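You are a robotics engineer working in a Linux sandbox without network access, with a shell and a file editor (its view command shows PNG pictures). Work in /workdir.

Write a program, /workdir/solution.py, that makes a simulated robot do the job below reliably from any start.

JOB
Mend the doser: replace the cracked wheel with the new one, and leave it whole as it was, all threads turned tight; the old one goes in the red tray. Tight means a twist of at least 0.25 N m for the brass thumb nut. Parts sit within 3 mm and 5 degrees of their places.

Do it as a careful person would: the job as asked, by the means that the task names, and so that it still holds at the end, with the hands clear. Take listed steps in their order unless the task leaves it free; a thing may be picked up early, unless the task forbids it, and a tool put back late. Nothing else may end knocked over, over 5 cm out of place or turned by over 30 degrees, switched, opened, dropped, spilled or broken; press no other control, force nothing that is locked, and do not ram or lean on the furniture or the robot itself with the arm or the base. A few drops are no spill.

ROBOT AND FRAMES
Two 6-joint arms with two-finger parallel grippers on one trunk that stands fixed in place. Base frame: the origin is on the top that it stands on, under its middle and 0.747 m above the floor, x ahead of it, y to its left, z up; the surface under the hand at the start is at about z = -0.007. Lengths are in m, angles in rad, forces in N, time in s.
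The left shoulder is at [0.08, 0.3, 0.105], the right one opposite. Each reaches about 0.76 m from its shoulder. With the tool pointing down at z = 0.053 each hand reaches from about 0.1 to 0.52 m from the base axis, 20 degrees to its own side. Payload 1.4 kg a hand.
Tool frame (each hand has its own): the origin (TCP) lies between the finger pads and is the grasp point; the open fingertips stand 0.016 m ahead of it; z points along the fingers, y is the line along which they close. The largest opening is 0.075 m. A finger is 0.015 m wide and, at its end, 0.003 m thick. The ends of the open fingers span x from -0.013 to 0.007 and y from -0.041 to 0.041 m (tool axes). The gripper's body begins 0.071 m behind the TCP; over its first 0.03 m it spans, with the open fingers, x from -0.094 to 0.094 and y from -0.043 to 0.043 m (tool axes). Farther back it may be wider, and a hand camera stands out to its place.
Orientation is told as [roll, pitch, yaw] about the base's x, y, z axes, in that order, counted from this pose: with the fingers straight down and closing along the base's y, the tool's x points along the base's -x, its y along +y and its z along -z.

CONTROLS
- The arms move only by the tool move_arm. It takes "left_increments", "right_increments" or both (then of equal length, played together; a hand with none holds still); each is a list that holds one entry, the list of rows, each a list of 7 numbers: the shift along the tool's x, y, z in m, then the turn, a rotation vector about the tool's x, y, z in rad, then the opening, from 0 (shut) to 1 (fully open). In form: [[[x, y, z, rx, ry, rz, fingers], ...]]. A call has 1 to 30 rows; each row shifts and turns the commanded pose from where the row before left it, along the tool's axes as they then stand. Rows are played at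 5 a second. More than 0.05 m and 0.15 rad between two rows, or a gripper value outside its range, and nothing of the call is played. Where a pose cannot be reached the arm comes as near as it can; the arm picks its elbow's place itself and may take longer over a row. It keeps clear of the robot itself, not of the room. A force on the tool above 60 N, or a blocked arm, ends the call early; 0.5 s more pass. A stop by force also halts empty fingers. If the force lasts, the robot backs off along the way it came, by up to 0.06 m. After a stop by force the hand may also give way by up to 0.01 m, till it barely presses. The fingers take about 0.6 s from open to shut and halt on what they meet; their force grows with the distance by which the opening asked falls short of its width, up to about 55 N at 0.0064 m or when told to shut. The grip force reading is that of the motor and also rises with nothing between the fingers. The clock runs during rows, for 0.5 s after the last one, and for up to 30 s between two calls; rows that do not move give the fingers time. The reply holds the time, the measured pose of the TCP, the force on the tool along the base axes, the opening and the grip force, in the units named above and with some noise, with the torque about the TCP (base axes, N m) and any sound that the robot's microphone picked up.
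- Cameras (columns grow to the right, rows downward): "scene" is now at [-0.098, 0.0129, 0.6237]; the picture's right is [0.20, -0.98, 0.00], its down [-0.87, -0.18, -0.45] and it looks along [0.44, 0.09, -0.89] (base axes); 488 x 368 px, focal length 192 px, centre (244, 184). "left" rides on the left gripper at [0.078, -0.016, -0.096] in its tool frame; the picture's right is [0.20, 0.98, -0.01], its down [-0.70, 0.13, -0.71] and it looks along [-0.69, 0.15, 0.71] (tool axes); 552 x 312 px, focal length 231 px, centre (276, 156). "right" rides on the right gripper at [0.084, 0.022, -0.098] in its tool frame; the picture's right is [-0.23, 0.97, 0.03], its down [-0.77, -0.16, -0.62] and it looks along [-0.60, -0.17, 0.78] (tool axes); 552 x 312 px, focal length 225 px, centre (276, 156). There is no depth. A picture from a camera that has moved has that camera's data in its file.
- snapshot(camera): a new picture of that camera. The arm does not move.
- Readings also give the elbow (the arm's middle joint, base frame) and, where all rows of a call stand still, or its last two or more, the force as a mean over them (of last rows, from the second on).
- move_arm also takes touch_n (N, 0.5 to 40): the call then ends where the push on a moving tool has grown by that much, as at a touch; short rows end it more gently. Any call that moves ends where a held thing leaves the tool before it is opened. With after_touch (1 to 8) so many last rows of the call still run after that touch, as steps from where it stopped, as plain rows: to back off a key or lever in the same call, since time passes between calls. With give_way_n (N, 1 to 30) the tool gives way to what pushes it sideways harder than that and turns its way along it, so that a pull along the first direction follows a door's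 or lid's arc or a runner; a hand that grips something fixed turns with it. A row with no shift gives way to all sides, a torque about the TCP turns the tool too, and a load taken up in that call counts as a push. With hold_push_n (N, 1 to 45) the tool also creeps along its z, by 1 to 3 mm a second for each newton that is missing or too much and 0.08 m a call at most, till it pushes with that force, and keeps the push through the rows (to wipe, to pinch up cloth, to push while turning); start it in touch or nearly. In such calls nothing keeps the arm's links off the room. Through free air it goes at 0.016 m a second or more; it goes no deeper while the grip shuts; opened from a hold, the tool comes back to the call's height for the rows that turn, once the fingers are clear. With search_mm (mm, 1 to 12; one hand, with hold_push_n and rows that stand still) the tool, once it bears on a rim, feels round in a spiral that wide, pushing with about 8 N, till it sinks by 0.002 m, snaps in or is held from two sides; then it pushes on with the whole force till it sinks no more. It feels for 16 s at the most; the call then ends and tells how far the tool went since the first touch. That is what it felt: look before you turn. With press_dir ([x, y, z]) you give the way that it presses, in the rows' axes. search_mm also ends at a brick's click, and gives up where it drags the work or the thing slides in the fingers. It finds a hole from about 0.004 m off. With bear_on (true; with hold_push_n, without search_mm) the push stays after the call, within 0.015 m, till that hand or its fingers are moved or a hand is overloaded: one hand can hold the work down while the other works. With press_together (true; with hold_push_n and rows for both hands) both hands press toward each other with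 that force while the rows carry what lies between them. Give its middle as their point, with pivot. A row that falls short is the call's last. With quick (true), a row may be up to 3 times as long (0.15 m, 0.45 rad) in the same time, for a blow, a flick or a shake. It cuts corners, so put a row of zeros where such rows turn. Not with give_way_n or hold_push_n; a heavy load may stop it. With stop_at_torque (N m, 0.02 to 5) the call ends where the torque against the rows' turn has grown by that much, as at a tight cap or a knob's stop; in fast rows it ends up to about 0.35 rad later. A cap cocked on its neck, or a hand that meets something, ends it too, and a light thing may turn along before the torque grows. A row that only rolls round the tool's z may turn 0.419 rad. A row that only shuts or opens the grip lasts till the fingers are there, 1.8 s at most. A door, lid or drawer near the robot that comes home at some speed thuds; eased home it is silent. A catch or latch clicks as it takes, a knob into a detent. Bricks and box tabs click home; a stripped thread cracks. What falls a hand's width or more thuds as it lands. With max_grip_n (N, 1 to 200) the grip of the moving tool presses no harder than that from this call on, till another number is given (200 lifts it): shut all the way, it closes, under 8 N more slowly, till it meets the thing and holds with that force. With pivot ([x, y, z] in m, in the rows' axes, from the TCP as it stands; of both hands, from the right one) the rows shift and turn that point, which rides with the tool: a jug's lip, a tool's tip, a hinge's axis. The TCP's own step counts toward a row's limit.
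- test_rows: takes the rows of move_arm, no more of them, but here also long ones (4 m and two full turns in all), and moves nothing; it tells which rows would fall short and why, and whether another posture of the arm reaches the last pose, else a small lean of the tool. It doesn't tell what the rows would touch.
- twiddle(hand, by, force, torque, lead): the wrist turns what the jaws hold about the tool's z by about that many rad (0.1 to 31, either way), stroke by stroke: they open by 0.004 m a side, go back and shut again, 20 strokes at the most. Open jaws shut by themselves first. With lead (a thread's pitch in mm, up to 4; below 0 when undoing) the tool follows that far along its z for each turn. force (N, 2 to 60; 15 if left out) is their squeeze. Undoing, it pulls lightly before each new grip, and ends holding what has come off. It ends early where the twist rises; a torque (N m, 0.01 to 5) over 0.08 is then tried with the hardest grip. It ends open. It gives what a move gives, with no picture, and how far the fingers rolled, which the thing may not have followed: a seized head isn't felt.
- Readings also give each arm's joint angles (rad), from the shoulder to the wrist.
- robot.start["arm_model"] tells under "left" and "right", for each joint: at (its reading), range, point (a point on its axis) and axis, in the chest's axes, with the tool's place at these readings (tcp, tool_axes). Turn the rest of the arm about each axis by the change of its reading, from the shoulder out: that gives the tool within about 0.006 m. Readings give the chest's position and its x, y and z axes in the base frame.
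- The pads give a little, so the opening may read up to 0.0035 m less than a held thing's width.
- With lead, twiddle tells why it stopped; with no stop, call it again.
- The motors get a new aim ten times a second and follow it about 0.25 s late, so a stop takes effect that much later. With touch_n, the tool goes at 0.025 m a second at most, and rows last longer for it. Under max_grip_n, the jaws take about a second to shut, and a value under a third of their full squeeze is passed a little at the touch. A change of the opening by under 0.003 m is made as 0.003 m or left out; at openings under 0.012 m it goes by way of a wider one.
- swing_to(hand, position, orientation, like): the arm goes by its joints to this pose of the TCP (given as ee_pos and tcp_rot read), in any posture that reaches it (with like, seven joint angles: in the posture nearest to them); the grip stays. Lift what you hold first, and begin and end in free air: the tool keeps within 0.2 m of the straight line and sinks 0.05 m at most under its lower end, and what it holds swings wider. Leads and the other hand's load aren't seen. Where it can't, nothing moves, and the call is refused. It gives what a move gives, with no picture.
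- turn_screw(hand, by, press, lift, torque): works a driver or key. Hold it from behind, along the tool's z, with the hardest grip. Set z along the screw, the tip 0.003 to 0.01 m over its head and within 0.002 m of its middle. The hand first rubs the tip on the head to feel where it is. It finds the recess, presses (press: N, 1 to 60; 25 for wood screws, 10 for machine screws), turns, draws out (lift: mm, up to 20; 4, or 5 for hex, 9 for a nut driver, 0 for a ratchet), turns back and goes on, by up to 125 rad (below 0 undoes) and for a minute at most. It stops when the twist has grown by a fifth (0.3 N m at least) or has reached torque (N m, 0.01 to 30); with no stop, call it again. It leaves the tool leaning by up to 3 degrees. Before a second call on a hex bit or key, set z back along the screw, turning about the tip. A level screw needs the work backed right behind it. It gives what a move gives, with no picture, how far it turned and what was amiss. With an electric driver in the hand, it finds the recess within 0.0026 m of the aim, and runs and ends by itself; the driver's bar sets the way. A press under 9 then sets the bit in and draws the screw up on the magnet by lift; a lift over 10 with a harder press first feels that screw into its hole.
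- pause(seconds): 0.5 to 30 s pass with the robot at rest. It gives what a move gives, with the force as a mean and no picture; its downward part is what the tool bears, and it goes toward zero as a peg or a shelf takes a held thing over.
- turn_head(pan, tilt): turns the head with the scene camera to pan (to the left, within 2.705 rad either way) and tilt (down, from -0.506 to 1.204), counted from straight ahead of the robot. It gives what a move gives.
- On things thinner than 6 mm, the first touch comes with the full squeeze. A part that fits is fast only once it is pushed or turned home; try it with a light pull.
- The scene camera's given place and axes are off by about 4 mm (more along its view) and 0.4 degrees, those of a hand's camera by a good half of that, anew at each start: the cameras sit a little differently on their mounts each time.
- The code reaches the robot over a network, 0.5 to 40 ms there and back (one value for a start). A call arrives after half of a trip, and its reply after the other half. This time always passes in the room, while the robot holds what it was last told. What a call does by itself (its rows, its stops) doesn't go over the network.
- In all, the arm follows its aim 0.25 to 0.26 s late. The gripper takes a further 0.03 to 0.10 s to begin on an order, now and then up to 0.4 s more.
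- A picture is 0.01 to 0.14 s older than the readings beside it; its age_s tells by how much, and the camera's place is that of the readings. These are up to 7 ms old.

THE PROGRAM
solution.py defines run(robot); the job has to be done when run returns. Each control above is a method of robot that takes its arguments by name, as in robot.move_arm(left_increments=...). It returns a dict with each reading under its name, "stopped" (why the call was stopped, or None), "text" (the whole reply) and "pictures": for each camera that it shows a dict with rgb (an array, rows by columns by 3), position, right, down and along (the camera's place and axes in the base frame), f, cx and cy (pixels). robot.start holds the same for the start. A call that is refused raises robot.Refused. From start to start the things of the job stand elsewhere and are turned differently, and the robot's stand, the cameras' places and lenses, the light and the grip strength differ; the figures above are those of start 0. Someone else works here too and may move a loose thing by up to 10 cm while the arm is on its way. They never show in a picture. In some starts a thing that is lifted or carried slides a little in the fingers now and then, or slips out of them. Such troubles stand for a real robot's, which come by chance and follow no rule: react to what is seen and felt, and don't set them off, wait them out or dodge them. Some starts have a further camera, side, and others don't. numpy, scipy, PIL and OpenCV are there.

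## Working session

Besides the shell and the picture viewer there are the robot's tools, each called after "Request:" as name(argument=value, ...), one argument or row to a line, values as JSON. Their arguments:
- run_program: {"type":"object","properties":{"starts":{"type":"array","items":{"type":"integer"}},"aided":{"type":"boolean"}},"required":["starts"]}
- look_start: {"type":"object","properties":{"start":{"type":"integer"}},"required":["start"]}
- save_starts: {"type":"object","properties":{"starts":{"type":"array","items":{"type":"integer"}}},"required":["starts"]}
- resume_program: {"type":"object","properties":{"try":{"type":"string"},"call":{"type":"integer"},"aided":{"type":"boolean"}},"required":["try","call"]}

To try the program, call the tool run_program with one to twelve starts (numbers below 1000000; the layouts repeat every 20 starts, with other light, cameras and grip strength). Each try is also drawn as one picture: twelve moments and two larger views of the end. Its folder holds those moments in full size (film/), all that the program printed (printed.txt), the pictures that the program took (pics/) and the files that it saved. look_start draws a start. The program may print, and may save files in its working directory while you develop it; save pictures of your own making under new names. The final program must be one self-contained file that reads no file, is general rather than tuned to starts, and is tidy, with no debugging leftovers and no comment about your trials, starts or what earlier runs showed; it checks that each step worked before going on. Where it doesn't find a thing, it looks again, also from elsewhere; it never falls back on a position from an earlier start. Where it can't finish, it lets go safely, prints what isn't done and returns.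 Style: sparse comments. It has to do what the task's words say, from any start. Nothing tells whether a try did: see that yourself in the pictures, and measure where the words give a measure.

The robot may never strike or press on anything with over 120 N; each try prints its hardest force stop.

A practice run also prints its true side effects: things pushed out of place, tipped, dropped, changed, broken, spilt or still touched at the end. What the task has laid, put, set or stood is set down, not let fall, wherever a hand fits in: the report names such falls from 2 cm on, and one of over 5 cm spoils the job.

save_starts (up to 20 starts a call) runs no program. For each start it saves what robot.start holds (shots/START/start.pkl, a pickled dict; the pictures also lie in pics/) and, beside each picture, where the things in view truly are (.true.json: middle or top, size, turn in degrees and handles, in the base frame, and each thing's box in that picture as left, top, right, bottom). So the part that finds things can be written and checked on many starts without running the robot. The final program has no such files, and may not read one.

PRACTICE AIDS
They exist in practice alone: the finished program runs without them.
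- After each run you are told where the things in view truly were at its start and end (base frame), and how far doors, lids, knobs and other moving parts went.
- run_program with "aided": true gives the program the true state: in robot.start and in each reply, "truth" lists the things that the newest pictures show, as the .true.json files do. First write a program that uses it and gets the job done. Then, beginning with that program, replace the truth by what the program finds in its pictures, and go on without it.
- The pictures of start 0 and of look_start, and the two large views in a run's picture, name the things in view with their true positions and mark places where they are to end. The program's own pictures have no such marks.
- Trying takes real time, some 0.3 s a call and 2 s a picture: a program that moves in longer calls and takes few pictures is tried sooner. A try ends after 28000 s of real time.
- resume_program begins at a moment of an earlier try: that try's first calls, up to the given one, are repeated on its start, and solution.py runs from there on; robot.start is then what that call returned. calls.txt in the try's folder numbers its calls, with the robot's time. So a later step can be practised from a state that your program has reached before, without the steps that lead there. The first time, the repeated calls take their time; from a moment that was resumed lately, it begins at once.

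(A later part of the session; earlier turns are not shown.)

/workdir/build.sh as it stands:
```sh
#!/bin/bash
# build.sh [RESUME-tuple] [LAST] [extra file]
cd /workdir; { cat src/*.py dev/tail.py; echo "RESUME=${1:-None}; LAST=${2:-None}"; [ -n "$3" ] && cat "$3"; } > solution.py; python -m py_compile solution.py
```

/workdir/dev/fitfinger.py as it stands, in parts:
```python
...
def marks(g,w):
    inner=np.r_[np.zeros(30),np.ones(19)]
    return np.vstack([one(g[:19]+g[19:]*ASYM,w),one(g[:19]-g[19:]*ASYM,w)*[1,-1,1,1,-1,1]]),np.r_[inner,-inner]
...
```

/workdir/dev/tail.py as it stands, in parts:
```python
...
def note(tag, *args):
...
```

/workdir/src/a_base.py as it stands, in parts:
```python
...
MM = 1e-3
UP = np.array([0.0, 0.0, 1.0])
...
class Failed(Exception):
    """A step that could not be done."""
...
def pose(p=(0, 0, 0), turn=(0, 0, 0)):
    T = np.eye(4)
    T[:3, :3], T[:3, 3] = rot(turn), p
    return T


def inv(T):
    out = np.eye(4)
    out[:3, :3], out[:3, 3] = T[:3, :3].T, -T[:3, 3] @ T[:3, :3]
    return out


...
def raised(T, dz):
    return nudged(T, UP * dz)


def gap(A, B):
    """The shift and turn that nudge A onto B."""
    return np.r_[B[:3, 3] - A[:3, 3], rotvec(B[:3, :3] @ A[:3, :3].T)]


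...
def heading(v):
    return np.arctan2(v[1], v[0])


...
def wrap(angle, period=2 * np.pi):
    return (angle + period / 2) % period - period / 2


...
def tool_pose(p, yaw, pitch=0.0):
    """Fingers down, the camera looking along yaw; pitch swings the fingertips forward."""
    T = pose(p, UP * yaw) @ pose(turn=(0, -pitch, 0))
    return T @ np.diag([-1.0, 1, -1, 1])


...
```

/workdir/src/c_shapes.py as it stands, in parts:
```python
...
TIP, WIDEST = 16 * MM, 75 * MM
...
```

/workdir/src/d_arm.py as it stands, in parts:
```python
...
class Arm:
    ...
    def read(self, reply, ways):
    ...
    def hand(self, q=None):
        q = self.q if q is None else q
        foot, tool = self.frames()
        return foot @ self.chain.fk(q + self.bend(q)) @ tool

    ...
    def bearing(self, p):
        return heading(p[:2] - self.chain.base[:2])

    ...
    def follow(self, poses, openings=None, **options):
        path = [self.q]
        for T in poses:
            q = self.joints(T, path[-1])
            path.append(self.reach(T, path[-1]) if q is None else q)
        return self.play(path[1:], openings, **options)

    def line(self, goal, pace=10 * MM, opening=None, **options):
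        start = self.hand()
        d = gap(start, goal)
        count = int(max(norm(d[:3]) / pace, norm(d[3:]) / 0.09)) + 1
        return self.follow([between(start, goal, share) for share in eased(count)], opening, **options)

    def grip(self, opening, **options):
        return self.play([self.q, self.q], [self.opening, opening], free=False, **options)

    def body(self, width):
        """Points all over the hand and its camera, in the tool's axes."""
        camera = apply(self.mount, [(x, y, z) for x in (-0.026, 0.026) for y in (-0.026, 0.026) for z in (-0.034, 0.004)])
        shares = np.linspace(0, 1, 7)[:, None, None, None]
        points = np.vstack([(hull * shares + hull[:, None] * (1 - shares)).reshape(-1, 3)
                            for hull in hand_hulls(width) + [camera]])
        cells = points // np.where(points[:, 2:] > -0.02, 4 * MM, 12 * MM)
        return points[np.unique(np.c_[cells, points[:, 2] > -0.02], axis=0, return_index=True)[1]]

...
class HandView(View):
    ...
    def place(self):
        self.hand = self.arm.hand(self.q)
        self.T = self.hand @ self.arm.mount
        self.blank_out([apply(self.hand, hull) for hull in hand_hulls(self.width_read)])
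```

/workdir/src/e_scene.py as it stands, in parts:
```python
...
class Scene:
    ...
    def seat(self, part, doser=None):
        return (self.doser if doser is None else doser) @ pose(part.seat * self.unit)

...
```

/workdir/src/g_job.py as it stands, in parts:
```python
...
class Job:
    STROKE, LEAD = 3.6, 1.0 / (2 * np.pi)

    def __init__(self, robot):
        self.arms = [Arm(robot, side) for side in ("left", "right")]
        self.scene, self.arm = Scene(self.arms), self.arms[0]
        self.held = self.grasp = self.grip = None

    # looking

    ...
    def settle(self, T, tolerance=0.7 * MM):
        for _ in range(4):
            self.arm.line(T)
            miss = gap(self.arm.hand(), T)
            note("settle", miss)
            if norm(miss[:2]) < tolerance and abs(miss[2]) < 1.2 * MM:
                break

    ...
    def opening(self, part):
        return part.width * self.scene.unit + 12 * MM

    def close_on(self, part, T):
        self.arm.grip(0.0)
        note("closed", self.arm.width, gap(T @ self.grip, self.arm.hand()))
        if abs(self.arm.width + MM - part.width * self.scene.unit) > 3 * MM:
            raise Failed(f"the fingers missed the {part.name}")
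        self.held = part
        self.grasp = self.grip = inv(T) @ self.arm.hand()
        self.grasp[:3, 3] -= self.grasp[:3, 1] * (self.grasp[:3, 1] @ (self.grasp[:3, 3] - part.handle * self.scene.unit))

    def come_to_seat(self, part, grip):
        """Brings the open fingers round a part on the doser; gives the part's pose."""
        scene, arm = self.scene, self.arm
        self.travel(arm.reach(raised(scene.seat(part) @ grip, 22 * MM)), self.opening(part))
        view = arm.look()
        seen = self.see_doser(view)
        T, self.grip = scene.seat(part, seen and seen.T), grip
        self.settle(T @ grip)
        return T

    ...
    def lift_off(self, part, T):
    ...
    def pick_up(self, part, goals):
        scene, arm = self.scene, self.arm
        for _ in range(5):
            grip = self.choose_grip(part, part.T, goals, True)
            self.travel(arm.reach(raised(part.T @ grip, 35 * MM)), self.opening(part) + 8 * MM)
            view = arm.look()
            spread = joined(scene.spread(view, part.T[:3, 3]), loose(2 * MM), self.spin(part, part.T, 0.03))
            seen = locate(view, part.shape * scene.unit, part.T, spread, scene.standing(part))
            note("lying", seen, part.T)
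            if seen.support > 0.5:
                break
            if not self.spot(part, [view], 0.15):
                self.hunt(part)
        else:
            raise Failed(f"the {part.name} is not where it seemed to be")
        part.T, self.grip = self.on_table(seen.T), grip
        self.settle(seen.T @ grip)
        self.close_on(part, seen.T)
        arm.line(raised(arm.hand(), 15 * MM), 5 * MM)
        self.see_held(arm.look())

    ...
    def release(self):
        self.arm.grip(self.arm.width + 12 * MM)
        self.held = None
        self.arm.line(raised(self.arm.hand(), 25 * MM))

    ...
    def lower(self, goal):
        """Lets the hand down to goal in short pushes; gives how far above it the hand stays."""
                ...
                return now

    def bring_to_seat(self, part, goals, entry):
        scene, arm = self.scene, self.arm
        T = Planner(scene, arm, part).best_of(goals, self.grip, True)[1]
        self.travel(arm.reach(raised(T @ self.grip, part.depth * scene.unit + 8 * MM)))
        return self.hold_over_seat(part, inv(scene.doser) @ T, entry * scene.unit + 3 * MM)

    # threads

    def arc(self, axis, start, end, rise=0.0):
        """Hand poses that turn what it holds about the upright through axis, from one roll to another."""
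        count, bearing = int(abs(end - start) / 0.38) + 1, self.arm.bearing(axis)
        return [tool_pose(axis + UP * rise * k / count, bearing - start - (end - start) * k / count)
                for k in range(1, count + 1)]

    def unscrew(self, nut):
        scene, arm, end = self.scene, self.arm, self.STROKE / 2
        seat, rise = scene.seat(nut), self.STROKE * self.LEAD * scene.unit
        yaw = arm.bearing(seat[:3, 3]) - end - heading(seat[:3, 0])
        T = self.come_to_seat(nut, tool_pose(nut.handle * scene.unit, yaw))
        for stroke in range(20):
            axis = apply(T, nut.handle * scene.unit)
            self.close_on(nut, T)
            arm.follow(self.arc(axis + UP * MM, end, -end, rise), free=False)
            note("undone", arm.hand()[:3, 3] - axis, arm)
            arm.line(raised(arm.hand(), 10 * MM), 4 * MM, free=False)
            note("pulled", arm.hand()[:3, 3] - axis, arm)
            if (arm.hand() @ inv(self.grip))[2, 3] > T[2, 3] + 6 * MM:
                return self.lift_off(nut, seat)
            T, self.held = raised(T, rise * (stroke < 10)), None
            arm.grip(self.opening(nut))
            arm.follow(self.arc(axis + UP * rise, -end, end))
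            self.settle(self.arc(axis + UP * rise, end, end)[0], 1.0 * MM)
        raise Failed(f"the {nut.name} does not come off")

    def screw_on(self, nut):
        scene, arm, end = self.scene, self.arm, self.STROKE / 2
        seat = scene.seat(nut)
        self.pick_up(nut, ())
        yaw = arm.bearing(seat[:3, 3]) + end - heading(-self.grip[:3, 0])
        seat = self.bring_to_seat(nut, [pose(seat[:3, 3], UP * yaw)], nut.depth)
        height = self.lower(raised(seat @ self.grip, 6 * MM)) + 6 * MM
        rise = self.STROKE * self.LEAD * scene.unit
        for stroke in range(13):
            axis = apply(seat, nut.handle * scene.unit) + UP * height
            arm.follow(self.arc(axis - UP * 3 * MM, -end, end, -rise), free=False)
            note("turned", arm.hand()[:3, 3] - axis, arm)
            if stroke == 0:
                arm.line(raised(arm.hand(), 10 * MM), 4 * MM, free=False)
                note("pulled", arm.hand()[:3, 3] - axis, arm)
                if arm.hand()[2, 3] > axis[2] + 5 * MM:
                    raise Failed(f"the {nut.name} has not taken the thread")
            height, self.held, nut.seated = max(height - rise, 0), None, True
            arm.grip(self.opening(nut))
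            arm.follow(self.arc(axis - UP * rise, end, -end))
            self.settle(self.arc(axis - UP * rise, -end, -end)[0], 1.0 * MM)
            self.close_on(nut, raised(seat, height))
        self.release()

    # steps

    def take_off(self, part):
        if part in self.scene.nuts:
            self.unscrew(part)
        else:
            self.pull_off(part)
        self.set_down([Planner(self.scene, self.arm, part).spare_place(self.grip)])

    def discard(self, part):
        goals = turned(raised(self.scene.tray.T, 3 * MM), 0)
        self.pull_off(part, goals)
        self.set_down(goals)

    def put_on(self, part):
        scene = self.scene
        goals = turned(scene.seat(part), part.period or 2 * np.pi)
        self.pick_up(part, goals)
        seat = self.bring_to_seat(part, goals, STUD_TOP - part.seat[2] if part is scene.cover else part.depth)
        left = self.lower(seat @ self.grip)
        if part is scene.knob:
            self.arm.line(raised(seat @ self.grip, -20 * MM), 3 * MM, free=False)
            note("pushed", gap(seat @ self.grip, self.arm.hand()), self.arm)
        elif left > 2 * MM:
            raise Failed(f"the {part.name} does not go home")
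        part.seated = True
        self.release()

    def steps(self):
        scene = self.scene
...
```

```bash
cd /workdir && cat runs/016_start11/log.txt | cut -c1-150 | awk 'NR<60 || NR>150'; tail -22 runs/016_start4/log.txt | cut -c1-160
```

```text
  [18 19s] doser None -
  [18 19s] doser None -
  [18 19s] doser 0.68/157/1.4 [ 4. 11.9 -10. -3.5 35.2 36.1]
  [18 19s] doser 0.62/581/1.3 [-2.3 2.7 1.6 7.3 6.9 0.3]
  [18 19s] doser None -
  [18 19s] doser None -
  [18 19s] doser 0.81/121/0.6 [-0.3 0.4 -0.4 -2.2 0.8 1.6]
  [18 19s] doser None -
  [18 19s] doser None -
  [21 31s] doser 0.69/400/1.3 [-0.8 3.2 0.6 7.1 0.6 0. ]
  [23 33s] doser 0.74/572/0.4 [ 0.2 -0.2 0.2 -0.9 1. 0.6]
  [25 35s] doser 0.78/459/1.1 [-0.6 -1.2 -0. -1.7 2.2 -1.4]
  [27 37s] doser 0.71/502/0.5 [-0.3 0. 0.1 -1.6 -0.4 1.2]
  [29 39s] doser 0.72/242/1.0 [ 0.1 0.4 -0.4 -0.6 -1.5 3.2]
  [31 41s] doser 0.74/367/1.0 [ 1.3 -0.1 0.1 -0.1 -4.3 -1.9]
  [31 41s] spot red tray 0.06/67/0.5 0.86/78/1.5 0.28/65/2.5 0.19/90/1.3 0.82/71/2.7 0.27/85/2.5 0.26/63/2.7 0.26/81/2.7 0.20/85/1.9 0.19/93/1.0 0.27/
  [31 41s] spot new wheel 0.87/207/0.6 0.94/161/1.2 0.93/124/3.0 0.90/148/1.7 0.19/162/2.6 0.87/139/1.5 0.91/151/1.2 0.17/123/2.3
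  [31 41s] === step 0 take_off knob band [ 7.2 11.2 7. 4.4 8. 5.8] trim [-1.8 -1.9 -0.5 -1. 1. -4.4]
  [33 47s] doser 0.70/422/0.7 [ 0.4 -0.7 0. -2.4 -1.5 -0.5]
  [34 48s] settle [ 0.3 0.8 -0.4 -1.1 3.1 -1.5]
  [35 49s] settle [ 0.4 1.2 -0.2 0.5 2.9 1.1]
  [36 50s] settle [ 0.4 0.1 0.5 0.4 -2.5 -4.3]
  [37 52s] closed 30.8 [-0.2 0.3 -0.1 0.8 1.6 6.6]
  [38 53s] TEXT ['heard: pop']
  [38 53s] lift [ 1. 1. -0.6 3. -1.9 -0.7]
  [39 53s] held 0.63/45/0.7 [-0.2 0.1 -0.2 -4.9 -6.1 -0. ]
  [41 57s] held 0.72/45/0.7 [ 0.1 0.2 -0.2 -8.9 5. 0. ]
  [42 59s] down [-0. 0. 0.4 -1.8 0.7 -2.3]
  [44 61s] === step 1 take_off left thumb nut band [ 5.8 12.2 9.3 5.4 7.8 2.4] trim [ 1.5 -2.1 -0.4 0.9 0.1 0.1]
  [46 64s] doser 0.70/380/1.0 [ 0.2 -0.6 -0. 1.9 0.9 -1.4]
  [47 66s] settle [-1. -1.2 -0.2 -0.6 1.6 0.1]
  [48 66s] settle [-0.4 -0.6 1.3 2.9 -2. -0.2]
  [49 67s] settle [-0.4 -0.5 1.3 2.9 -2. -0.2]
  [50 68s] settle [ 0.4 0.3 0.9 0.8 -0.9 -0.5]
  [51 69s] closed 24.6 [-0.2 -0.1 -1. -0.4 0.5 -1.5]
  [52 71s] undone [-0.6 0.8 -0.4] F[5.1 6.8 2.4] T[13. 21. -9.] w24.6
  [53 72s] pulled [-0.8 0.5 0.2] F[-3.4 -6.7 -3.9] T[ 41. -37. 4.] w24.6
  [56 77s] settle [-0.4 -0.2 -0.7 0.8 2.9 0.2]
  [57 78s] closed 24.6 [ 0.4 0.2 2.3 -1.7 -4.1 1.1]
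  [58 81s] undone [-1.4 1.4 2.2] F[ 7.2 10.2 4.1] T[-44. 53. -6.] w24.4
  [59 82s] pulled [-1.8 0.7 2.7] F[-2.3 -5.2 -5.8] T[ 9. -15. 4.] w24.4
  [62 86s] settle [ 0.1 0. 0.7 3.5 -3.6 1.9]
  [63 87s] closed 24.4 [-0.1 0.2 -2.9 -1.3 5.1 -3.3]
  [64 90s] undone [-0.3 0.8 -0.5] F[5.7 7.8 1.7] T[13. 8. -8.] w24.4
  [65 91s] pulled [-0.6 0.2 0. ] F[-3.9 -7.4 -5. ] T[ 31. -36. 1.] w24.4
  [68 96s] settle [0.2 0. 0.4 0.1 0.2 1. ]
  [69 97s] closed 24.4 [ 0. 0. 1.1 2.6 -3.1 2.7]
  [70 99s] undone [-0.7 0.8 0.6] F[6.3 9.7 2.6] T[-38. 38. -8.] w24.4
  [71 100s] pulled [-1.1 0.6 0.8] F[-3.7 -6.7 -3.5] T[ 33. -18. 3.] w24.4
  [74 105s] settle [-0. 0.2 -1.2 -2.4 0.5 1.7]
  [75 106s] settle [-0.1 0.3 0.1 -0.4 -3.3 2.7]
  [76 107s] closed 24.4 [ 0.2 -0.4 0.3 0.7 3.3 -1.6]
  [77 109s] undone [-1.9 1.6 0.8] F[5. 5.2 2.4] T[31. 16. -8.] w24.4
  [78 110s] pulled [-2.3 1.1 1.6] F[-4.2 -7.4 -5.2] T[23. -9. 0.] w24.4
  [81 115s] settle [ 0.8 -0.3 0.2 0.1 -0.5 0.2]
  [82 116s] closed 24.6 [-0.7 0.8 -0.2 -0.3 -3. 0.6]
  [83 118s] undone [-0. 0.9 0.3] F[ 0.3 0.7 -1. ] T[19. 8. -8.] w24.4
  [84 119s] pulled [-0.4 0.2 1.2] F[-2.1 -5.3 -3.9] T[ 24. -13. -3.] w24.6
  [87 124s] settle [ 0.7 1. 0.6 4.5 -1.7 3.8]
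  [170 251s] pulled [-0.3 -0.4 1. ] F[ -3.4 1.9 -13.7] T[-25. 6. -4.] w22.5
  [173 255s] settle [-0.2 0.5 -0.3 3.1 2.2 -0.1]
  [174 256s] closed 22.5 [ 0.2 -0.5 0. 1.3 0. 3.5]
  [175 259s] undone [ 0.3 -0.6 1.1] F[ 1.1 -0.5 -0.2] T[-4. -7. -6.] w22.5
  [176 260s] pulled [ 0.8 -1.1 11.2] F[-0.8 0.5 -2.4] T[ 2. -5. 0.] w22.5
  [177 261s] lift [ 0.3 -0.5 -0.1 -1.6 -0.2 -0. ]
  [178 261s] held 0.85/32/0.4 [-0.1 -0. 0.1 -4.8 3. 0. ]
  [180 266s] held 0.84/32/0.4 [-0.1 -0. 0.1 -6. 4.4 0. ]
  [181 268s] down [-2.1 -0.1 -0.2 2.5 2.9 2.3]
  [183 270s] === step 3 take_off cover band [ 4.6 12.3 6.6 3.7 3.9 4.7] trim [-0.4 -0.6 -5.4 2.6 0. -2.4]
  [185 276s] doser 0.69/454/0.4 [ 0.3 -0.1 -0.2 0. -1.8 -0.5]
  [186 277s] settle [ 0.4 0.7 0. -2. -5.2 -3. ]
  [187 278s] settle [ 0.6 -0.5 1.8 -2.3 -6. -1.8]
  [188 278s] settle [-0.4 -0.1 -1.1 1.5 3.9 -0.4]
  [189 280s] closed 36.6 [ 0.1 0.2 0.8 -1. -2.8 0.6]
  [190 282s] lift [-0.1 -0.3 -2.7 2.6 5.9 0.1]
  [191 282s] held 0.75/179/0.6 [-0.1 0.2 0.3 -0.7 0.8 -0.3]
  [193 286s] held 0.71/179/0.5 [ 0.1 0.2 0.3 0.2 2.3 -0.5]
  [194 288s] down [-0.3 0.1 -0.3 6.7 2.7 -4.8]
  [196 290s] === step 4 discard cracked wheel band [4.8 9.2 8.4 4.9 2.4 4.2] trim [-2.5 -1.7 -4.8 0.3 -1.8 -2.6]
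  [197 294s] TEXT ['stopped in row 11 (left hand): the held thing left the tool; the commanded pose is now the measured one']
  [197 294s] EXC Traceback (most recent call last): File "solution.py", line 1395, in run step(part) ~~~~^^^^^^ File "solution.py", line 1317, in discard self.p
```

View /workdir/runs/016_start11/film.png

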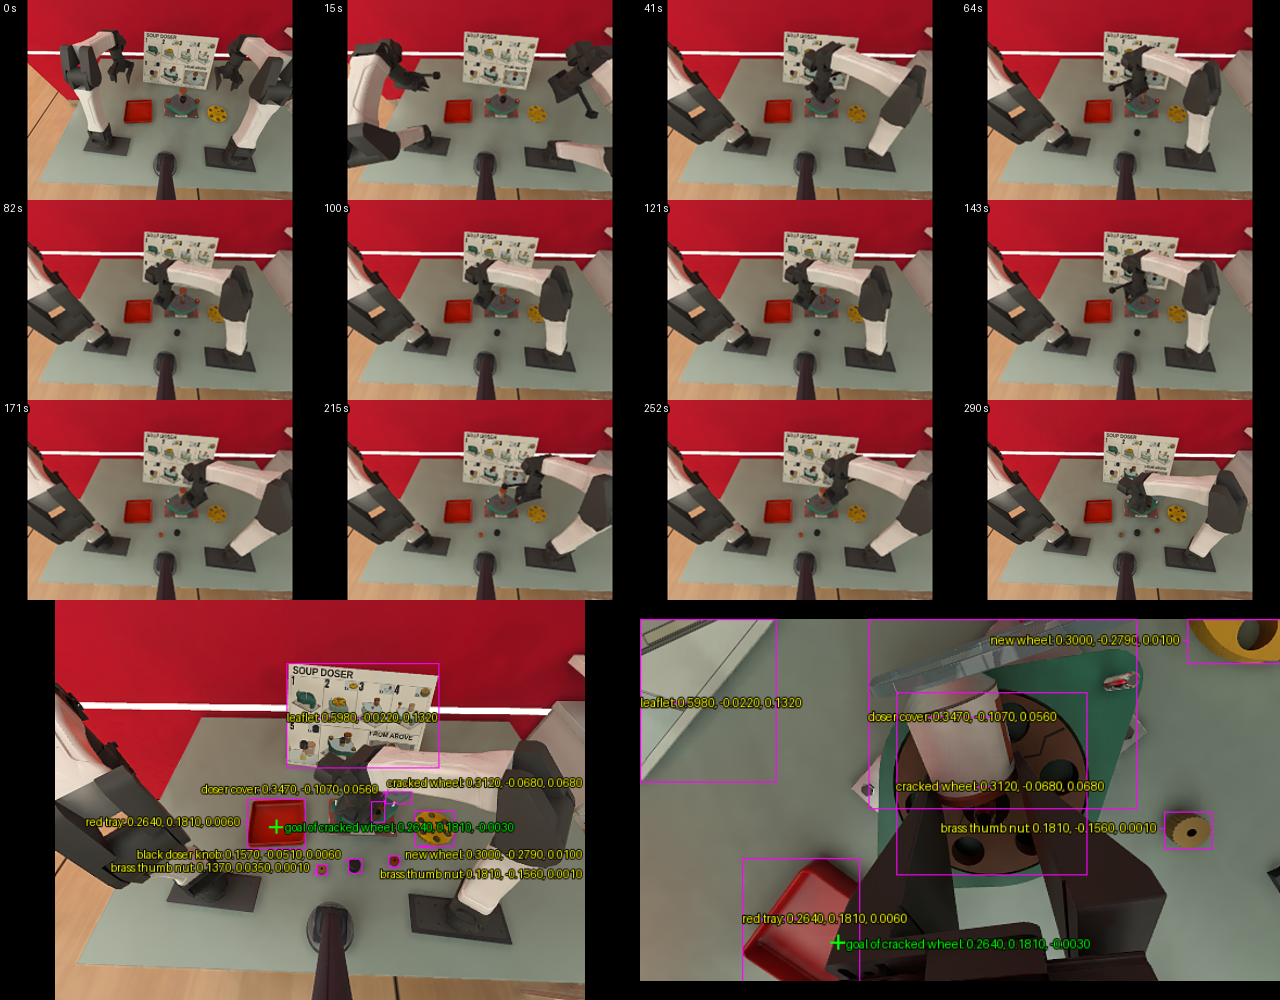

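```bash
cd /workdir && python - <<'EOF'
s=open('src/g_job.py').read()
s=s.replace('''        self.arm.grip(self.arm.width + 12 * MM)
        self.held = None
        self.arm.line(raised(self.arm.hand(), 25 * MM))''','''        part, self.held = self.held, None
        self.arm.grip(self.opening(part))
        self.arm.line(raised(self.arm.hand(), self.overlap(part) + 12 * MM))''')
s=s.replace('''    def close_on(self''','''    def overlap(self, part):
        """How far the fingertips reach below the top of a part that they hold."""
        return (part.shape.marks[:, 2].max() - part.handle[2]) * self.scene.unit + TIP

    def close_on(self''')
s=s.replace("raised(scene.seat(part) @ grip, 22 * MM)","raised(scene.seat(part) @ grip, self.overlap(part) + 10 * MM)")
s=s.replace("raised(part.T @ grip, 35 * MM)","raised(part.T @ grip, self.overlap(part) + 20 * MM)")
open('src/g_job.py','w').write(s)
EOF
grep '===' runs/016_start*/log.txt | cut -c1-90; sed -n 180,186p runs/016_start4/calls.txt | cut -c1-100; ./build.sh "('016_start4',3)"
```

```text
runs/016_start11/log.txt:  [31 41s] === step 0 take_off knob band [ 7.2 11.2 7. 4.4 8. 5.8
runs/016_start11/log.txt:  [44 61s] === step 1 take_off left thumb nut band [ 5.8 12.2 9.3
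runs/016_start11/log.txt:  [111 157s] === step 2 take_off right thumb nut band [ 7.5 13.1 
runs/016_start11/log.txt:  [185 259s] === step 3 take_off cover band [ 8.7 7.2 14.7 7.6 5.
runs/016_start11/log.txt:  [198 278s] === step 4 discard cracked wheel band [ 8.6 8.5 11.8
runs/016_start4/log.txt:  [31 40s] === step 0 take_off knob band [7.1 9.1 7.3 2.7 6.3 5.9]
runs/016_start4/log.txt:  [43 61s] === step 1 take_off left thumb nut band [ 7.9 10.3 8.8 
runs/016_start4/log.txt:  [114 167s] === step 2 take_off right thumb nut band [ 5.1 12. 10
runs/016_start4/log.txt:  [183 270s] === step 3 take_off cover band [ 4.6 12.3 6.6 3.7 3.9
runs/016_start4/log.txt:  [196 290s] === step 4 discard cracked wheel band [4.8 9.2 8.4 4.
180 266.3 s snapshot
181 268.2 s move_arm
182 269.3 s move_arm
183 270.4 s move_arm
184 275.5 s move_arm
185 275.5 s snapshot
186 276.9 s move_arm
```

Request:
resume_program(
  try="016_start4",
  call=183,
  aided=true,
)

```text
start 4: the program ran to its end; ended at 491 s after 163 calls; force stops 0; side effects: the hand isn't clear of doser cover; picture: runs/017_start4/film.png
truly, at the start (base frame, m): new wheel middle [0.092, 0.093, 0.016], turned -44.0 degrees; doser cover middle [0.299, 0.166, 0.092], turned -132.0 degrees; brass thumb nut middle [0.348, 0.221, 0.078], turned -132.0 degrees; brass thumb nut middle [0.249, 0.111, 0.078], turned -132.0 degrees; black doser knob middle [0.299, 0.166, 0.098], turned -132.0 degrees; cracked wheel middle [0.299, 0.166, 0.07], turned -132.0 degrees; red tray top [0.478, 0.385, 0.004], turned -121.0 degrees; red tray middle [0.478, 0.385, 0.012], turned -121.0 degrees; leaflet middle [0.602, -0.017, 0.13], turned -125.0 degrees
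truly, at the end (base frame, m): new wheel middle [0.299, 0.166, 0.07], turned -72.0 degrees; doser cover middle [0.3, 0.166, 0.092], turned -132.0 degrees; brass thumb nut middle [0.348, 0.221, 0.078], turned -150.0 degrees; brass thumb nut middle [0.232, 0.57, 0.007], turned 124.0 degrees; black doser knob middle [0.327, 0.321, 0.012], turned -90.0 degrees; cracked wheel middle [0.479, 0.388, 0.02], turned -30.0 degrees; red tray top [0.478, 0.385, 0.004], turned -121.0 degrees; red tray middle [0.478, 0.385, 0.012], turned -121.0 degrees; leaflet middle [0.602, -0.017, 0.13], turned -125.0 degrees
ended: Refused('row 1 steps farther than a row can; nothing moved')
calls 162 pics 24 clock 490.8 real 231
```

```bash
cd /workdir && cat runs/017_start4/log.txt | grep -v settle | cut -c1-130 | sed -n '7,400p'; tail -1 runs/017_start4/log.txt | cut -c1-900
```

```text
  [11 287s] down [ 0.5 0.8 -0.4 4.4 4. -2.4]
  [13 289s] === step 4 discard cracked wheel band [ 4.8 13.3 7. 5.1 2.5 4.1] trim [-2.2 0.4 -5.6 2.4 -1.8 -4.1]
  [15 293s] doser 0.82/200/0.4 [-0.1 -0.2 -0.3 -0.3 0.4 -0.4]
  [18 296s] closed 20.4 [-0.4 0.6 0.4 2.1 3.8 -2.3]
  [19 299s] lift [ 0.9 -1.2 -2. -1.3 -1.9 -3. ]
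  [20 299s] held 0.87/156/0.9 [ 0.2 -0.3 0.3 -2.9 0.8 14.3]
  [22 302s] held 0.92/155/1.0 [ 0.3 0.3 0.3 2.7 -4.6 15.8]
  [23 304s] down [-1. 1.6 1.5 1.4 -1.7 4.5]
  [25 306s] === step 5 put_on new wheel band [ 2.6 11.5 7. 2.9 2.6 5.5] trim [-1.3 -1.7 -5.3 2.2 -1.7 -4. ]
  [27 311s] lying 0.91/177/0.5 [ 0.2 -0.2 0.3 -1.4 -0.5 -0. ]
  [29 314s] closed 20.7 [-0.5 0.1 -0.2 1.7 7. 4.4]
  [31 315s] held 0.95/156/0.4 [ 0.2 -0.2 0. -1.9 2. -3.2]
  [33 319s] held 0.93/154/3.0 [ -0.1 -0.1 0. 2.4 5.8 -59.2]
  [33 319s] doser 0.89/106/0.7 [-0.3 0.4 -0.2 0.2 2.2 2.1]
  [33 319s] over [ 1.3 1.2 -4.4 -2.8 -3.7 60.4]
  [38 322s] held 0.93/154/3.0 [ -0.1 -0.1 0. 2.2 5.8 -60.1]
  [38 322s] doser 0.84/106/0.9 [-1. -0. -0.4 0.7 1.8 -1.3]
  [38 322s] over [-0.5 -0.7 0.1 0.1 -0.4 -3.4]
  [40 323s] held 0.93/154/3.1 [ -0.1 -0.1 0. 2.2 5.8 -60.5]
  [40 323s] doser 0.85/107/0.7 [-0.7 -0. -0.2 0.2 2.2 -1.2]
  [40 323s] over [-0.1 -0.1 0.2 0.1 0.7 -0.3]
  [41 325s] lower [ 0.5 -0.1 42.8 -0.5 -1.4 0.3] F[ 1.4 -0.5 0. ] T[ 4. 7. -5.] w20.4
  [42 326s] lower [ 0.9 -0. 34.6 -1.3 -2.6 0.3] F[ 1.4 -0.7 1.1] T[4. 1. 2.] w20.4
  [43 328s] lower [ 0.2 -0.8 26.2 0.3 -3.6 -1.1] F[-0.1 0.7 0.8] T[ 4. 7. -2.] w20.4
  [44 330s] lower [ 0.5 0.2 18.3 2.6 -5.1 0.7] F[-0.8 -1.2 0.7] T[9. 0. 3.] w20.4
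  [45 331s] lower [ 0.7 -0.2 10.1 0.3 -1.7 -4.3] F[-0.5 -0.5 1.1] T[ 7. -2. 4.] w20.4
  [46 333s] lower [ 0.7 -0.3 1.9 1.2 -1.3 -0.1] F[-2.1 2.5 0.4] T[ 6. 3. -8.] w20.4
  [47 334s] lower [ 1.1 -0.2 0.2 1.5 -3.5 -0.1] F[ 2.6 -2.3 5.9] T[ 0. 25. 4.] w20.1
  [49 336s] === step 6 put_on cover band [6.4 8.8 7.6 6.3 4.4 5.4] trim [-0.9 -3.3 -5.6 4. 3. -3.2]
  [51 339s] lying 0.69/249/1.0 [ 0.4 -0.4 0.2 -2.3 -2.6 -2.5]
  [54 343s] closed 36.6 [-0.2 0.2 -0.3 -2. 4.9 5.5]
  [56 345s] held 0.70/178/0.5 [ 0.1 0.3 -0.1 3. 0.3 2.1]
  [58 349s] held 0.69/179/0.5 [-0.1 0.3 -0.1 2.8 0.8 2.4]
  [58 349s] doser 0.66/183/0.7 [-0.5 -0.1 0. -1.6 0.4 2.3]
  [58 349s] over [ -1.5 2. -16.3 -2.7 -6.1 -2.4]
  [63 352s] held 0.72/179/0.5 [-0.1 0.3 -0.1 2.8 1.2 2.9]
  [63 352s] doser 0.69/180/0.8 [ 0.5 -0.1 -0.1 -1.8 -1.9 2.8]
  [63 352s] over [ 0.2 0.1 -0.5 0.7 -0.5 -0.8]
  [64 354s] lower [-0.4 0.1 17.7 -0.1 1.9 1.6] F[ 1.2 -0.9 0.4] T[-6. 5. 1.] w36.6
  [65 356s] lower [-0.1 -0.1 7.5 1.9 6.4 3.7] F[ 0.4 -0.2 0.8] T[-6. 4. 1.] w36.6
  [66 357s] lower [-0.2 -0.3 0.4 -0.5 0.9 1.8] F[ 4.2 -1.3 1.7] T[ 2. -1. -2.] w36.6
  [68 360s] === step 7 screw_on left thumb nut band [ 6.4 12.8 7.6 5.5 4.8 3. ] trim [-3.8 -4.1 -2.3 0.6 -1.8 -6.8]
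  [70 363s] lying 0.90/63/0.3 [-0.7 0.3 -0.2 0.4 -0. -0.4]
  [73 366s] closed 22.8 [-0.4 0.5 -0.8 3.6 1.2 -1. ]
  [75 368s] held 0.79/33/0.6 [ 0.2 -0.1 0.3 3.1 1.5 0. ]
  [77 372s] held 0.79/33/0.5 [-0.1 0.2 0.3 -1.9 0.6 0. ]
  [77 372s] doser 0.74/224/1.0 [ 0.2 -0. 0.1 -3.9 -2.6 -0.9]
  [77 372s] over [ 2.4 -0.2 -6. -12.5 -0.1 3.4]
  [82 376s] held 0.84/33/0.6 [-0.1 0.3 0.3 -1.1 0.6 -0. ]
  [82 376s] doser 0.77/215/0.8 [-0.1 -0.4 0.1 -4.1 -1.4 -0.2]
  [82 376s] over [ 0.4 -0.7 0.1 -1.8 1.4 2.3]
  [84 376s] held 0.83/33/0.6 [-0.1 0.3 0.3 0.2 0.4 -0. ]
  [84 376s] doser 0.73/213/1.0 [ 0.6 -0.7 -0.1 -2. -3. -1.6]
  [84 376s] over [ 0.8 -0.5 0.6 0.8 -3. -1.3]
  [89 380s] held 0.83/33/0.6 [-0.1 0.3 0.3 -1. 0.5 -0. ]
  [89 380s] doser 0.74/216/1.3 [ 1.1 0. -0.1 -3.8 -2.2 1.8]
  [89 380s] over [ 0.2 1.1 -0.5 -1.5 2.3 4.3]
  [92 381s] held 0.84/33/0.6 [-0.1 0.3 0.3 -1.5 0.5 -0. ]
  [92 381s] doser 0.73/217/1.1 [ 0.9 -0.6 0.2 -4.5 -3.1 0.6]
  [92 381s] over [-0.3 -0.5 -0. 0.3 -0.2 -1.1]
  [93 383s] lower [-0.5 0.1 6.5 -0.3 -0.6 -0.9] F[0.6 1.1 1.1] T[-4. 4. 3.] w22.8
  [94 385s] lower [-0.8 0.1 -1.2 -0.3 -0.7 0.6] F[0.3 1.2 3.1] T[-8. 20. -3.] w22.8
  [95 387s] turned [-0.2 0.2 -1.8] F[ 4.3 -1.1 2.8] T[-1. -2. 8.] w22.8
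  [96 388s] pulled [-0.7 0.4 -0.8] F[ -2.9 2.6 -13.4] T[-11. -34. 1.] w22.8
  [101 395s] closed 22.8 [-0.1 0.4 1.5 6.5 2.1 -1.7]
  [102 397s] turned [-0.4 -0.1 -0.3] F[ 2.3 -0.3 5.9] T[-8. -7. 6.] w22.8
  [107 404s] closed 22.8 [ 0.2 0.4 -1.3 -2.2 4.7 2.6]
  [108 406s] turned [-0.3 -0.4 -1.5] F[ 6.2 -1.6 3.6] T[-10. 24. 14.] w22.8
  [112 412s] closed 22.5 [-0.3 -0.1 1.4 2.1 -4.1 -5. ]
  [113 414s] turned [-0. -0.4 -0.2] F[-0.5 1.3 2.1] T[-19. -16. 10.] w22.5
  [117 420s] closed 22.5 [ 0.4 -0.5 -0.6 -1.2 0.1 5.9]
  [118 422s] turned [ 0.1 0.4 -0.7] F[3.2 1. 0. ] T[-10. 3. 9.] w22.5
  [123 429s] closed 22.5 [ 0.4 0.5 0.9 0.9 -5.1 -2.8]
  [124 431s] turned [-0.2 0.2 0. ] F[ 4.3 -1.8 5.3] T[-11. 15. 8.] w22.5
  [129 438s] closed 22.8 [ 0. 0. -0.6 0.5 6. 1.3]
  [130 440s] turned [-0.4 -0.2 -0.8] F[ 1.4 -0.8 3. ] T[-20. -3. 8.] w22.8
  [134 446s] closed 22.8 [-0.4 -0.4 -1.1 0.2 1.9 0.6]
  [135 448s] turned [-0.4 -0.3 -1.3] F[ 5.5 -2.5 5.3] T[ 3. 22. 11.] w22.8
  [139 454s] closed 22.8 [ 0.1 0.4 0.2 -0.1 -2.1 3. ]
  [140 457s] turned [-0.3 0.2 -1.3] F[ 4.8 -1.9 3.9] T[-8. 24. 7.] w22.8
  [144 462s] closed 22.8 [-0.1 0.7 -0.2 1.6 -2.5 -3.5]
  [145 465s] turned [-1.1 -1.4 -1.4] F[ 0.8 -0.9 0.6] T[ 4. -24. 52.] w22.2
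  [149 470s] closed 22.8 [-0.1 -0.5 -0.6 -2. -0.1 3. ]
  [150 473s] turned [-3.5 -5.9 -1.1] F[ 3.6 -4.3 2. ] T[34. 19. 31.] w22.2
  [154 479s] closed 22.8 [-0.1 -0.5 1.3 -1.8 1.7 -2.4]
  [155 481s] turned [-1.4 -2.6 -1.4] F[ 1.3 -1. 3.5] T[ 1. 15. 70.] w22.8
  [160 488s] closed 22.8 [ 0. -0. -0.9 0.8 1.2 -2.2]
  [161 490s] TEXT ['stopped in row 6 (left hand): the held thing left the tool; the commanded pose is now the measured one']
  [161 490s] turned [20.7 -2.8 -0.2] F[ 0.6 0.6 -1. ] T[ 0. -5. -2.] w0.0
  [162 491s] EXC Traceback (most recent call last): File "solution.py", line 1399, in run step(part) ~~~~^^^^^^ File "solution.py"
```

```bash
cd /workdir && head -2 runs/017_start4/calls.txt; grep -n ' 46[0-9]\.' runs/017_start4/calls.txt; cat > dev/x1.py <<'EOF'
def experiment(job):
    arm,sc=job.arm,job.scene; arm.read(arm.robot.start,np.zeros(6)); arm.command=arm.q+arm.trim; arm.opening=0
    nut=sc.nuts[0]; axis=arm.hand()[:3,3].copy(); a=-1.8
    def show():
        r=arm.robot.snapshot(camera=arm.side); t=[t for t in r['truth'] if 'nut' in t['name'] and t['centre'][2]>0.05]
        r=arm.robot.pause(seconds=0.5)
        print('a %.2f yaw %.1f'%(a,np.degrees(heading(-arm.hand()[:3,0]))),'nut',[x['yaw'] for x in t],'T',arm.torque*100,r[arm.side+'_wrist_torque'][2],'F',arm.force,(arm.hand()[:3,3]-axis)*1e3,arm.stopped)
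    show()
    arm.follow([tool_pose(axis,arm.bearing(axis)-x) for x in np.arange(-1.7,1.8,0.12)],free=False,stop_at_torque=0.1); a=wrap(arm.bearing(axis)-heading(-arm.hand()[:3,0])); show()
    for k in range(14):
        a+=0.06; arm.follow([tool_pose(axis,arm.bearing(axis)-a)],free=False); show()
    arm.grip(0.036); show()
EOF
./build.sh "('017_start4',7)" None dev/x1.py
```

```text
1 1.4 s move_arm
2 2.5 s move_arm
325:325 460.4 s move_arm
326:326 461.1 s move_arm
327:327 462.3 s move_arm
328:328 464.8 s move_arm
329:329 465.9 s move_arm
330:330 468.6 s move_arm
331:331 469.3 s move_arm
```

Request:
resume_program(
  try="017_start4",
  call=327,
  aided=true,
)

```text
start 4: the program ran to its end; ended at 499 s after 46 calls; force stops 0; side effects: doser nut is still touched; picture: runs/018_start4/film.png
truly, at the start (base frame, m): new wheel middle [0.092, 0.093, 0.016], turned -44.0 degrees; doser cover middle [0.299, 0.166, 0.092], turned -132.0 degrees; brass thumb nut middle [0.348, 0.221, 0.078], turned -132.0 degrees; brass thumb nut middle [0.249, 0.111, 0.078], turned -132.0 degrees; black doser knob middle [0.299, 0.166, 0.098], turned -132.0 degrees; cracked wheel middle [0.299, 0.166, 0.07], turned -132.0 degrees; red tray top [0.478, 0.385, 0.004], turned -121.0 degrees; red tray middle [0.478, 0.385, 0.012], turned -121.0 degrees; leaflet middle [0.602, -0.017, 0.13], turned -125.0 degrees
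truly, at the end (base frame, m): new wheel middle [0.298, 0.166, 0.07], turned -69.0 degrees; doser cover middle [0.3, 0.166, 0.092], turned -132.0 degrees; brass thumb nut middle [0.348, 0.221, 0.078], turned -138.0 degrees; black doser knob middle [0.327, 0.321, 0.012], turned -90.0 degrees; cracked wheel middle [0.479, 0.388, 0.02], turned -30.0 degrees; red tray top [0.478, 0.385, 0.004], turned -121.0 degrees; red tray middle [0.478, 0.385, 0.012], turned -121.0 degrees; leaflet middle [0.602, -0.017, 0.13], turned -125.0 degrees
a -1.80 yaw 87.6 nut [64.0] T [-8. 12. -2.] -0.03 F [-0.8  0.2  0. ] [0. 0. 0.] None
a 1.33 yaw -91.9 nut [-114.0] T [  0.   5. -12.] -0.13 F [-2.   1.6  0.4] [-0.4  2.  -0.4] stopped in row 27 (left hand): the torque grew by the amount asked; the commanded pose is now the measured one
a 1.39 yaw -93.1 nut [-114.0] T [-11.  16.  13.] 0.12 F [ 7.8 -0.8  0.1] [0.3 0.7 0.3] None
a 1.45 yaw -96.4 nut [-116.0] T [ 10. -22.  22.] 0.16 F [ 3.6 -1.4  0.2] [0.  0.5 0.2] None
a 1.51 yaw -99.8 nut [-117.0] T [  9. -25.  25.] 0.21 F [ 4.4 -1.3 -0.1] [ 0.1  0.1 -0. ] None
a 1.57 yaw -102.7 nut [-119.0] T [ -3. -41.  26.] 0.24 F [ 3.4 -1.2  0. ] [ 0.2 -0.2 -0.2] None
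a 1.63 yaw -105.9 nut [-122.0] T [ 9.  4. 33.] 0.33 F [ 3.9 -1.5  0.1] [-0.1 -0.2 -0.1] None
a 1.69 yaw -109.2 nut [-124.0] T [-13. -22.  49.] 0.3 F [ 4.8 -0.7 -0.1] [-0.6 -0.2  0.1] None
a 1.75 yaw -112.2 nut [-126.0] T [ -6. -44.  39.] 0.33 F [ 2.9 -1.4 -0.6] [-0.6 -0.3  0.1] None
a 1.81 yaw -115.5 nut [-129.0] T [ 6. -3. 56.] 0.4 F [ 4.6 -2.6  0.2] [-0.7 -0.4  0.2] None
a 1.87 yaw -118.7 nut [-131.0] T [ -3. -24.  64.] 0.46 F [ 2.3 -2.7  0.3] [-0.9 -0.8  0.3] None
a 1.93 yaw -122.4 nut [-134.0] T [ -5. -34.  55.] 0.47 F [ 3.  -4.3  0. ] [-0.8  0.2  0.2] None
a 1.99 yaw -125.3 nut [-136.0] T [-43. -20.  57.] 0.5 F [ 3.7 -1.6  0. ] [-1.  -0.4  0. ] None
a 2.05 yaw -128.7 nut [-137.0] T [-13. -25.  57.] 0.52 F [ 3.1 -2.6 -0.6] [-1.  -0.2  0.1] None
a 2.11 yaw -132.5 nut [-137.0] T [-19. -19.  55.] 0.48 F [ 2.6 -2.2  0.8] [-0.2  0.5  0.2] None
ended: Failed('the left arm cannot reach [0.3 0.2 0.1]')
calls 46 pics 17 clock 499.0 real 66
```

```bash
cd /workdir && python - <<'EOF'
s=open('src/g_job.py').read()
a=s.index('    # threads'); b=s.index('    # steps')
s=s[:a]+'''    # threads

    def roll(self, hand):
        """How far the hand is turned clockwise from looking straight away from its arm's foot."""
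        return wrap(self.arm.bearing(hand[:3, 3]) - heading(-hand[:3, 0]))

    def rolled(self, T, roll):
        """The hand's pose at this roll, with the nut that it grips at T."""
        return T @ pose(turn=UP * (self.roll(T @ self.grip) - roll)) @ self.grip

    def turn(self, T, roll, lead=0.0, **options):
        """Rolls the hand about the nut at T, following a thread's lead; gives the nut's new place."""
        start, T = self.roll(self.arm.hand()), pose(T[:3, 3])
        angles = np.linspace(0, roll - start, int(abs(roll - start) / 0.38) + 2)[1:]
        places = [raised(T, -angle * lead * self.scene.unit) for angle in angles]
        self.arm.follow([self.rolled(place, start + angle) for place, angle in zip(places, angles)], **options)
        return raised(T, (start - self.roll(self.arm.hand())) * lead * self.scene.unit)

    def regrip(self, nut, T, roll):
        self.held, self.grip = None, tool_pose(nut.handle * self.scene.unit, 0)
        self.arm.grip(self.opening(nut))
        T = self.turn(T, roll)
        self.settle(self.rolled(T, roll), 1.0 * MM)
        self.close_on(nut, T)

    def on_thread(self):
        """Tries the held nut with a light pull."""
        before = self.arm.hand()
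        self.arm.line(raised(before, 10 * MM), 4 * MM, free=False)
        note("pulled", gap(before, self.arm.hand())[:3], self.arm)
        return self.arm.hand()[2, 3] < before[2, 3] + 5 * MM

    def unscrew(self, nut):
        seat = self.scene.seat(nut)
        yaw = self.arm.bearing(seat[:3, 3]) - self.ROLL - heading(seat[:3, 0])
        T = self.come_to_seat(nut, tool_pose(nut.handle * self.scene.unit, yaw))
        self.close_on(nut, T)
        for _ in range(20):
            T = raised(self.turn(raised(T, MM), -self.ROLL, self.LEAD, free=False), -MM)
            if not self.on_thread():
                return self.lift_off(nut, seat)
            T[2, 3] = min(T[2, 3], seat[2, 3] + 6 * MM)
            self.regrip(nut, T, self.ROLL)
        raise Failed(f"the {nut.name} does not come off")

    def screw_on(self, nut):
        scene, arm = self.scene, self.arm
        self.pick_up(nut, ())
        seat = self.bring_to_seat(nut, [self.rolled(scene.seat(nut), -self.ROLL) @ inv(self.grip)], nut.depth)
        T = raised(seat, 5 * MM + self.lower(raised(seat @ self.grip, 5 * MM)))
        for stroke in range(20):
            T = raised(self.turn(raised(T, -2 * MM), self.ROLL, self.LEAD, free=False, stop_at_torque=0.2), 2 * MM)
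            T[2, 3] = max(T[2, 3], seat[2, 3])
            note("turned", gap(T @ self.grip, arm.hand())[:3], T[2, 3] - seat[2, 3], arm)
            if arm.stopped and stroke > 0 and self.tighten(nut, T):
                return self.release()
            if not nut.seated and not self.on_thread():
                raise Failed(f"the {nut.name} has not taken the thread")
            nut.seated = True
            self.regrip(nut, T, -self.ROLL)
        raise Failed(f"the {nut.name} does not get tight")

    def tighten(self, nut, T):
        self.regrip(nut, T, -self.ROLL)
        twists = []
        for angle in np.arange(0.1, 1.25, 0.1):
            self.turn(T, angle - self.ROLL, free=False)
            twists.append(self.arm.twist())
            note("twist", twists[-1], gap(T @ self.grip, self.arm.hand())[:3], self.arm)
            if len(twists) > 1 and min(twists[-2:]) > 0.42:
                break
        return np.mean(twists[-2:]) > 0.32

'''+s[b:]
s=s.replace("STROKE, LEAD = 3.6,","ROLL, LEAD = 1.8,")
open('src/g_job.py','w').write(s)
s=open('src/d_arm.py').read()
s=s.replace('''    def body(self''','''    def twist(self):
        self.read(self.robot.pause(seconds=0.5), np.zeros(6))
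        return self.torque[2]

    def body(self''')
open('src/d_arm.py','w').write(s)
EOF
./build.sh
```

```text
(no output)
```

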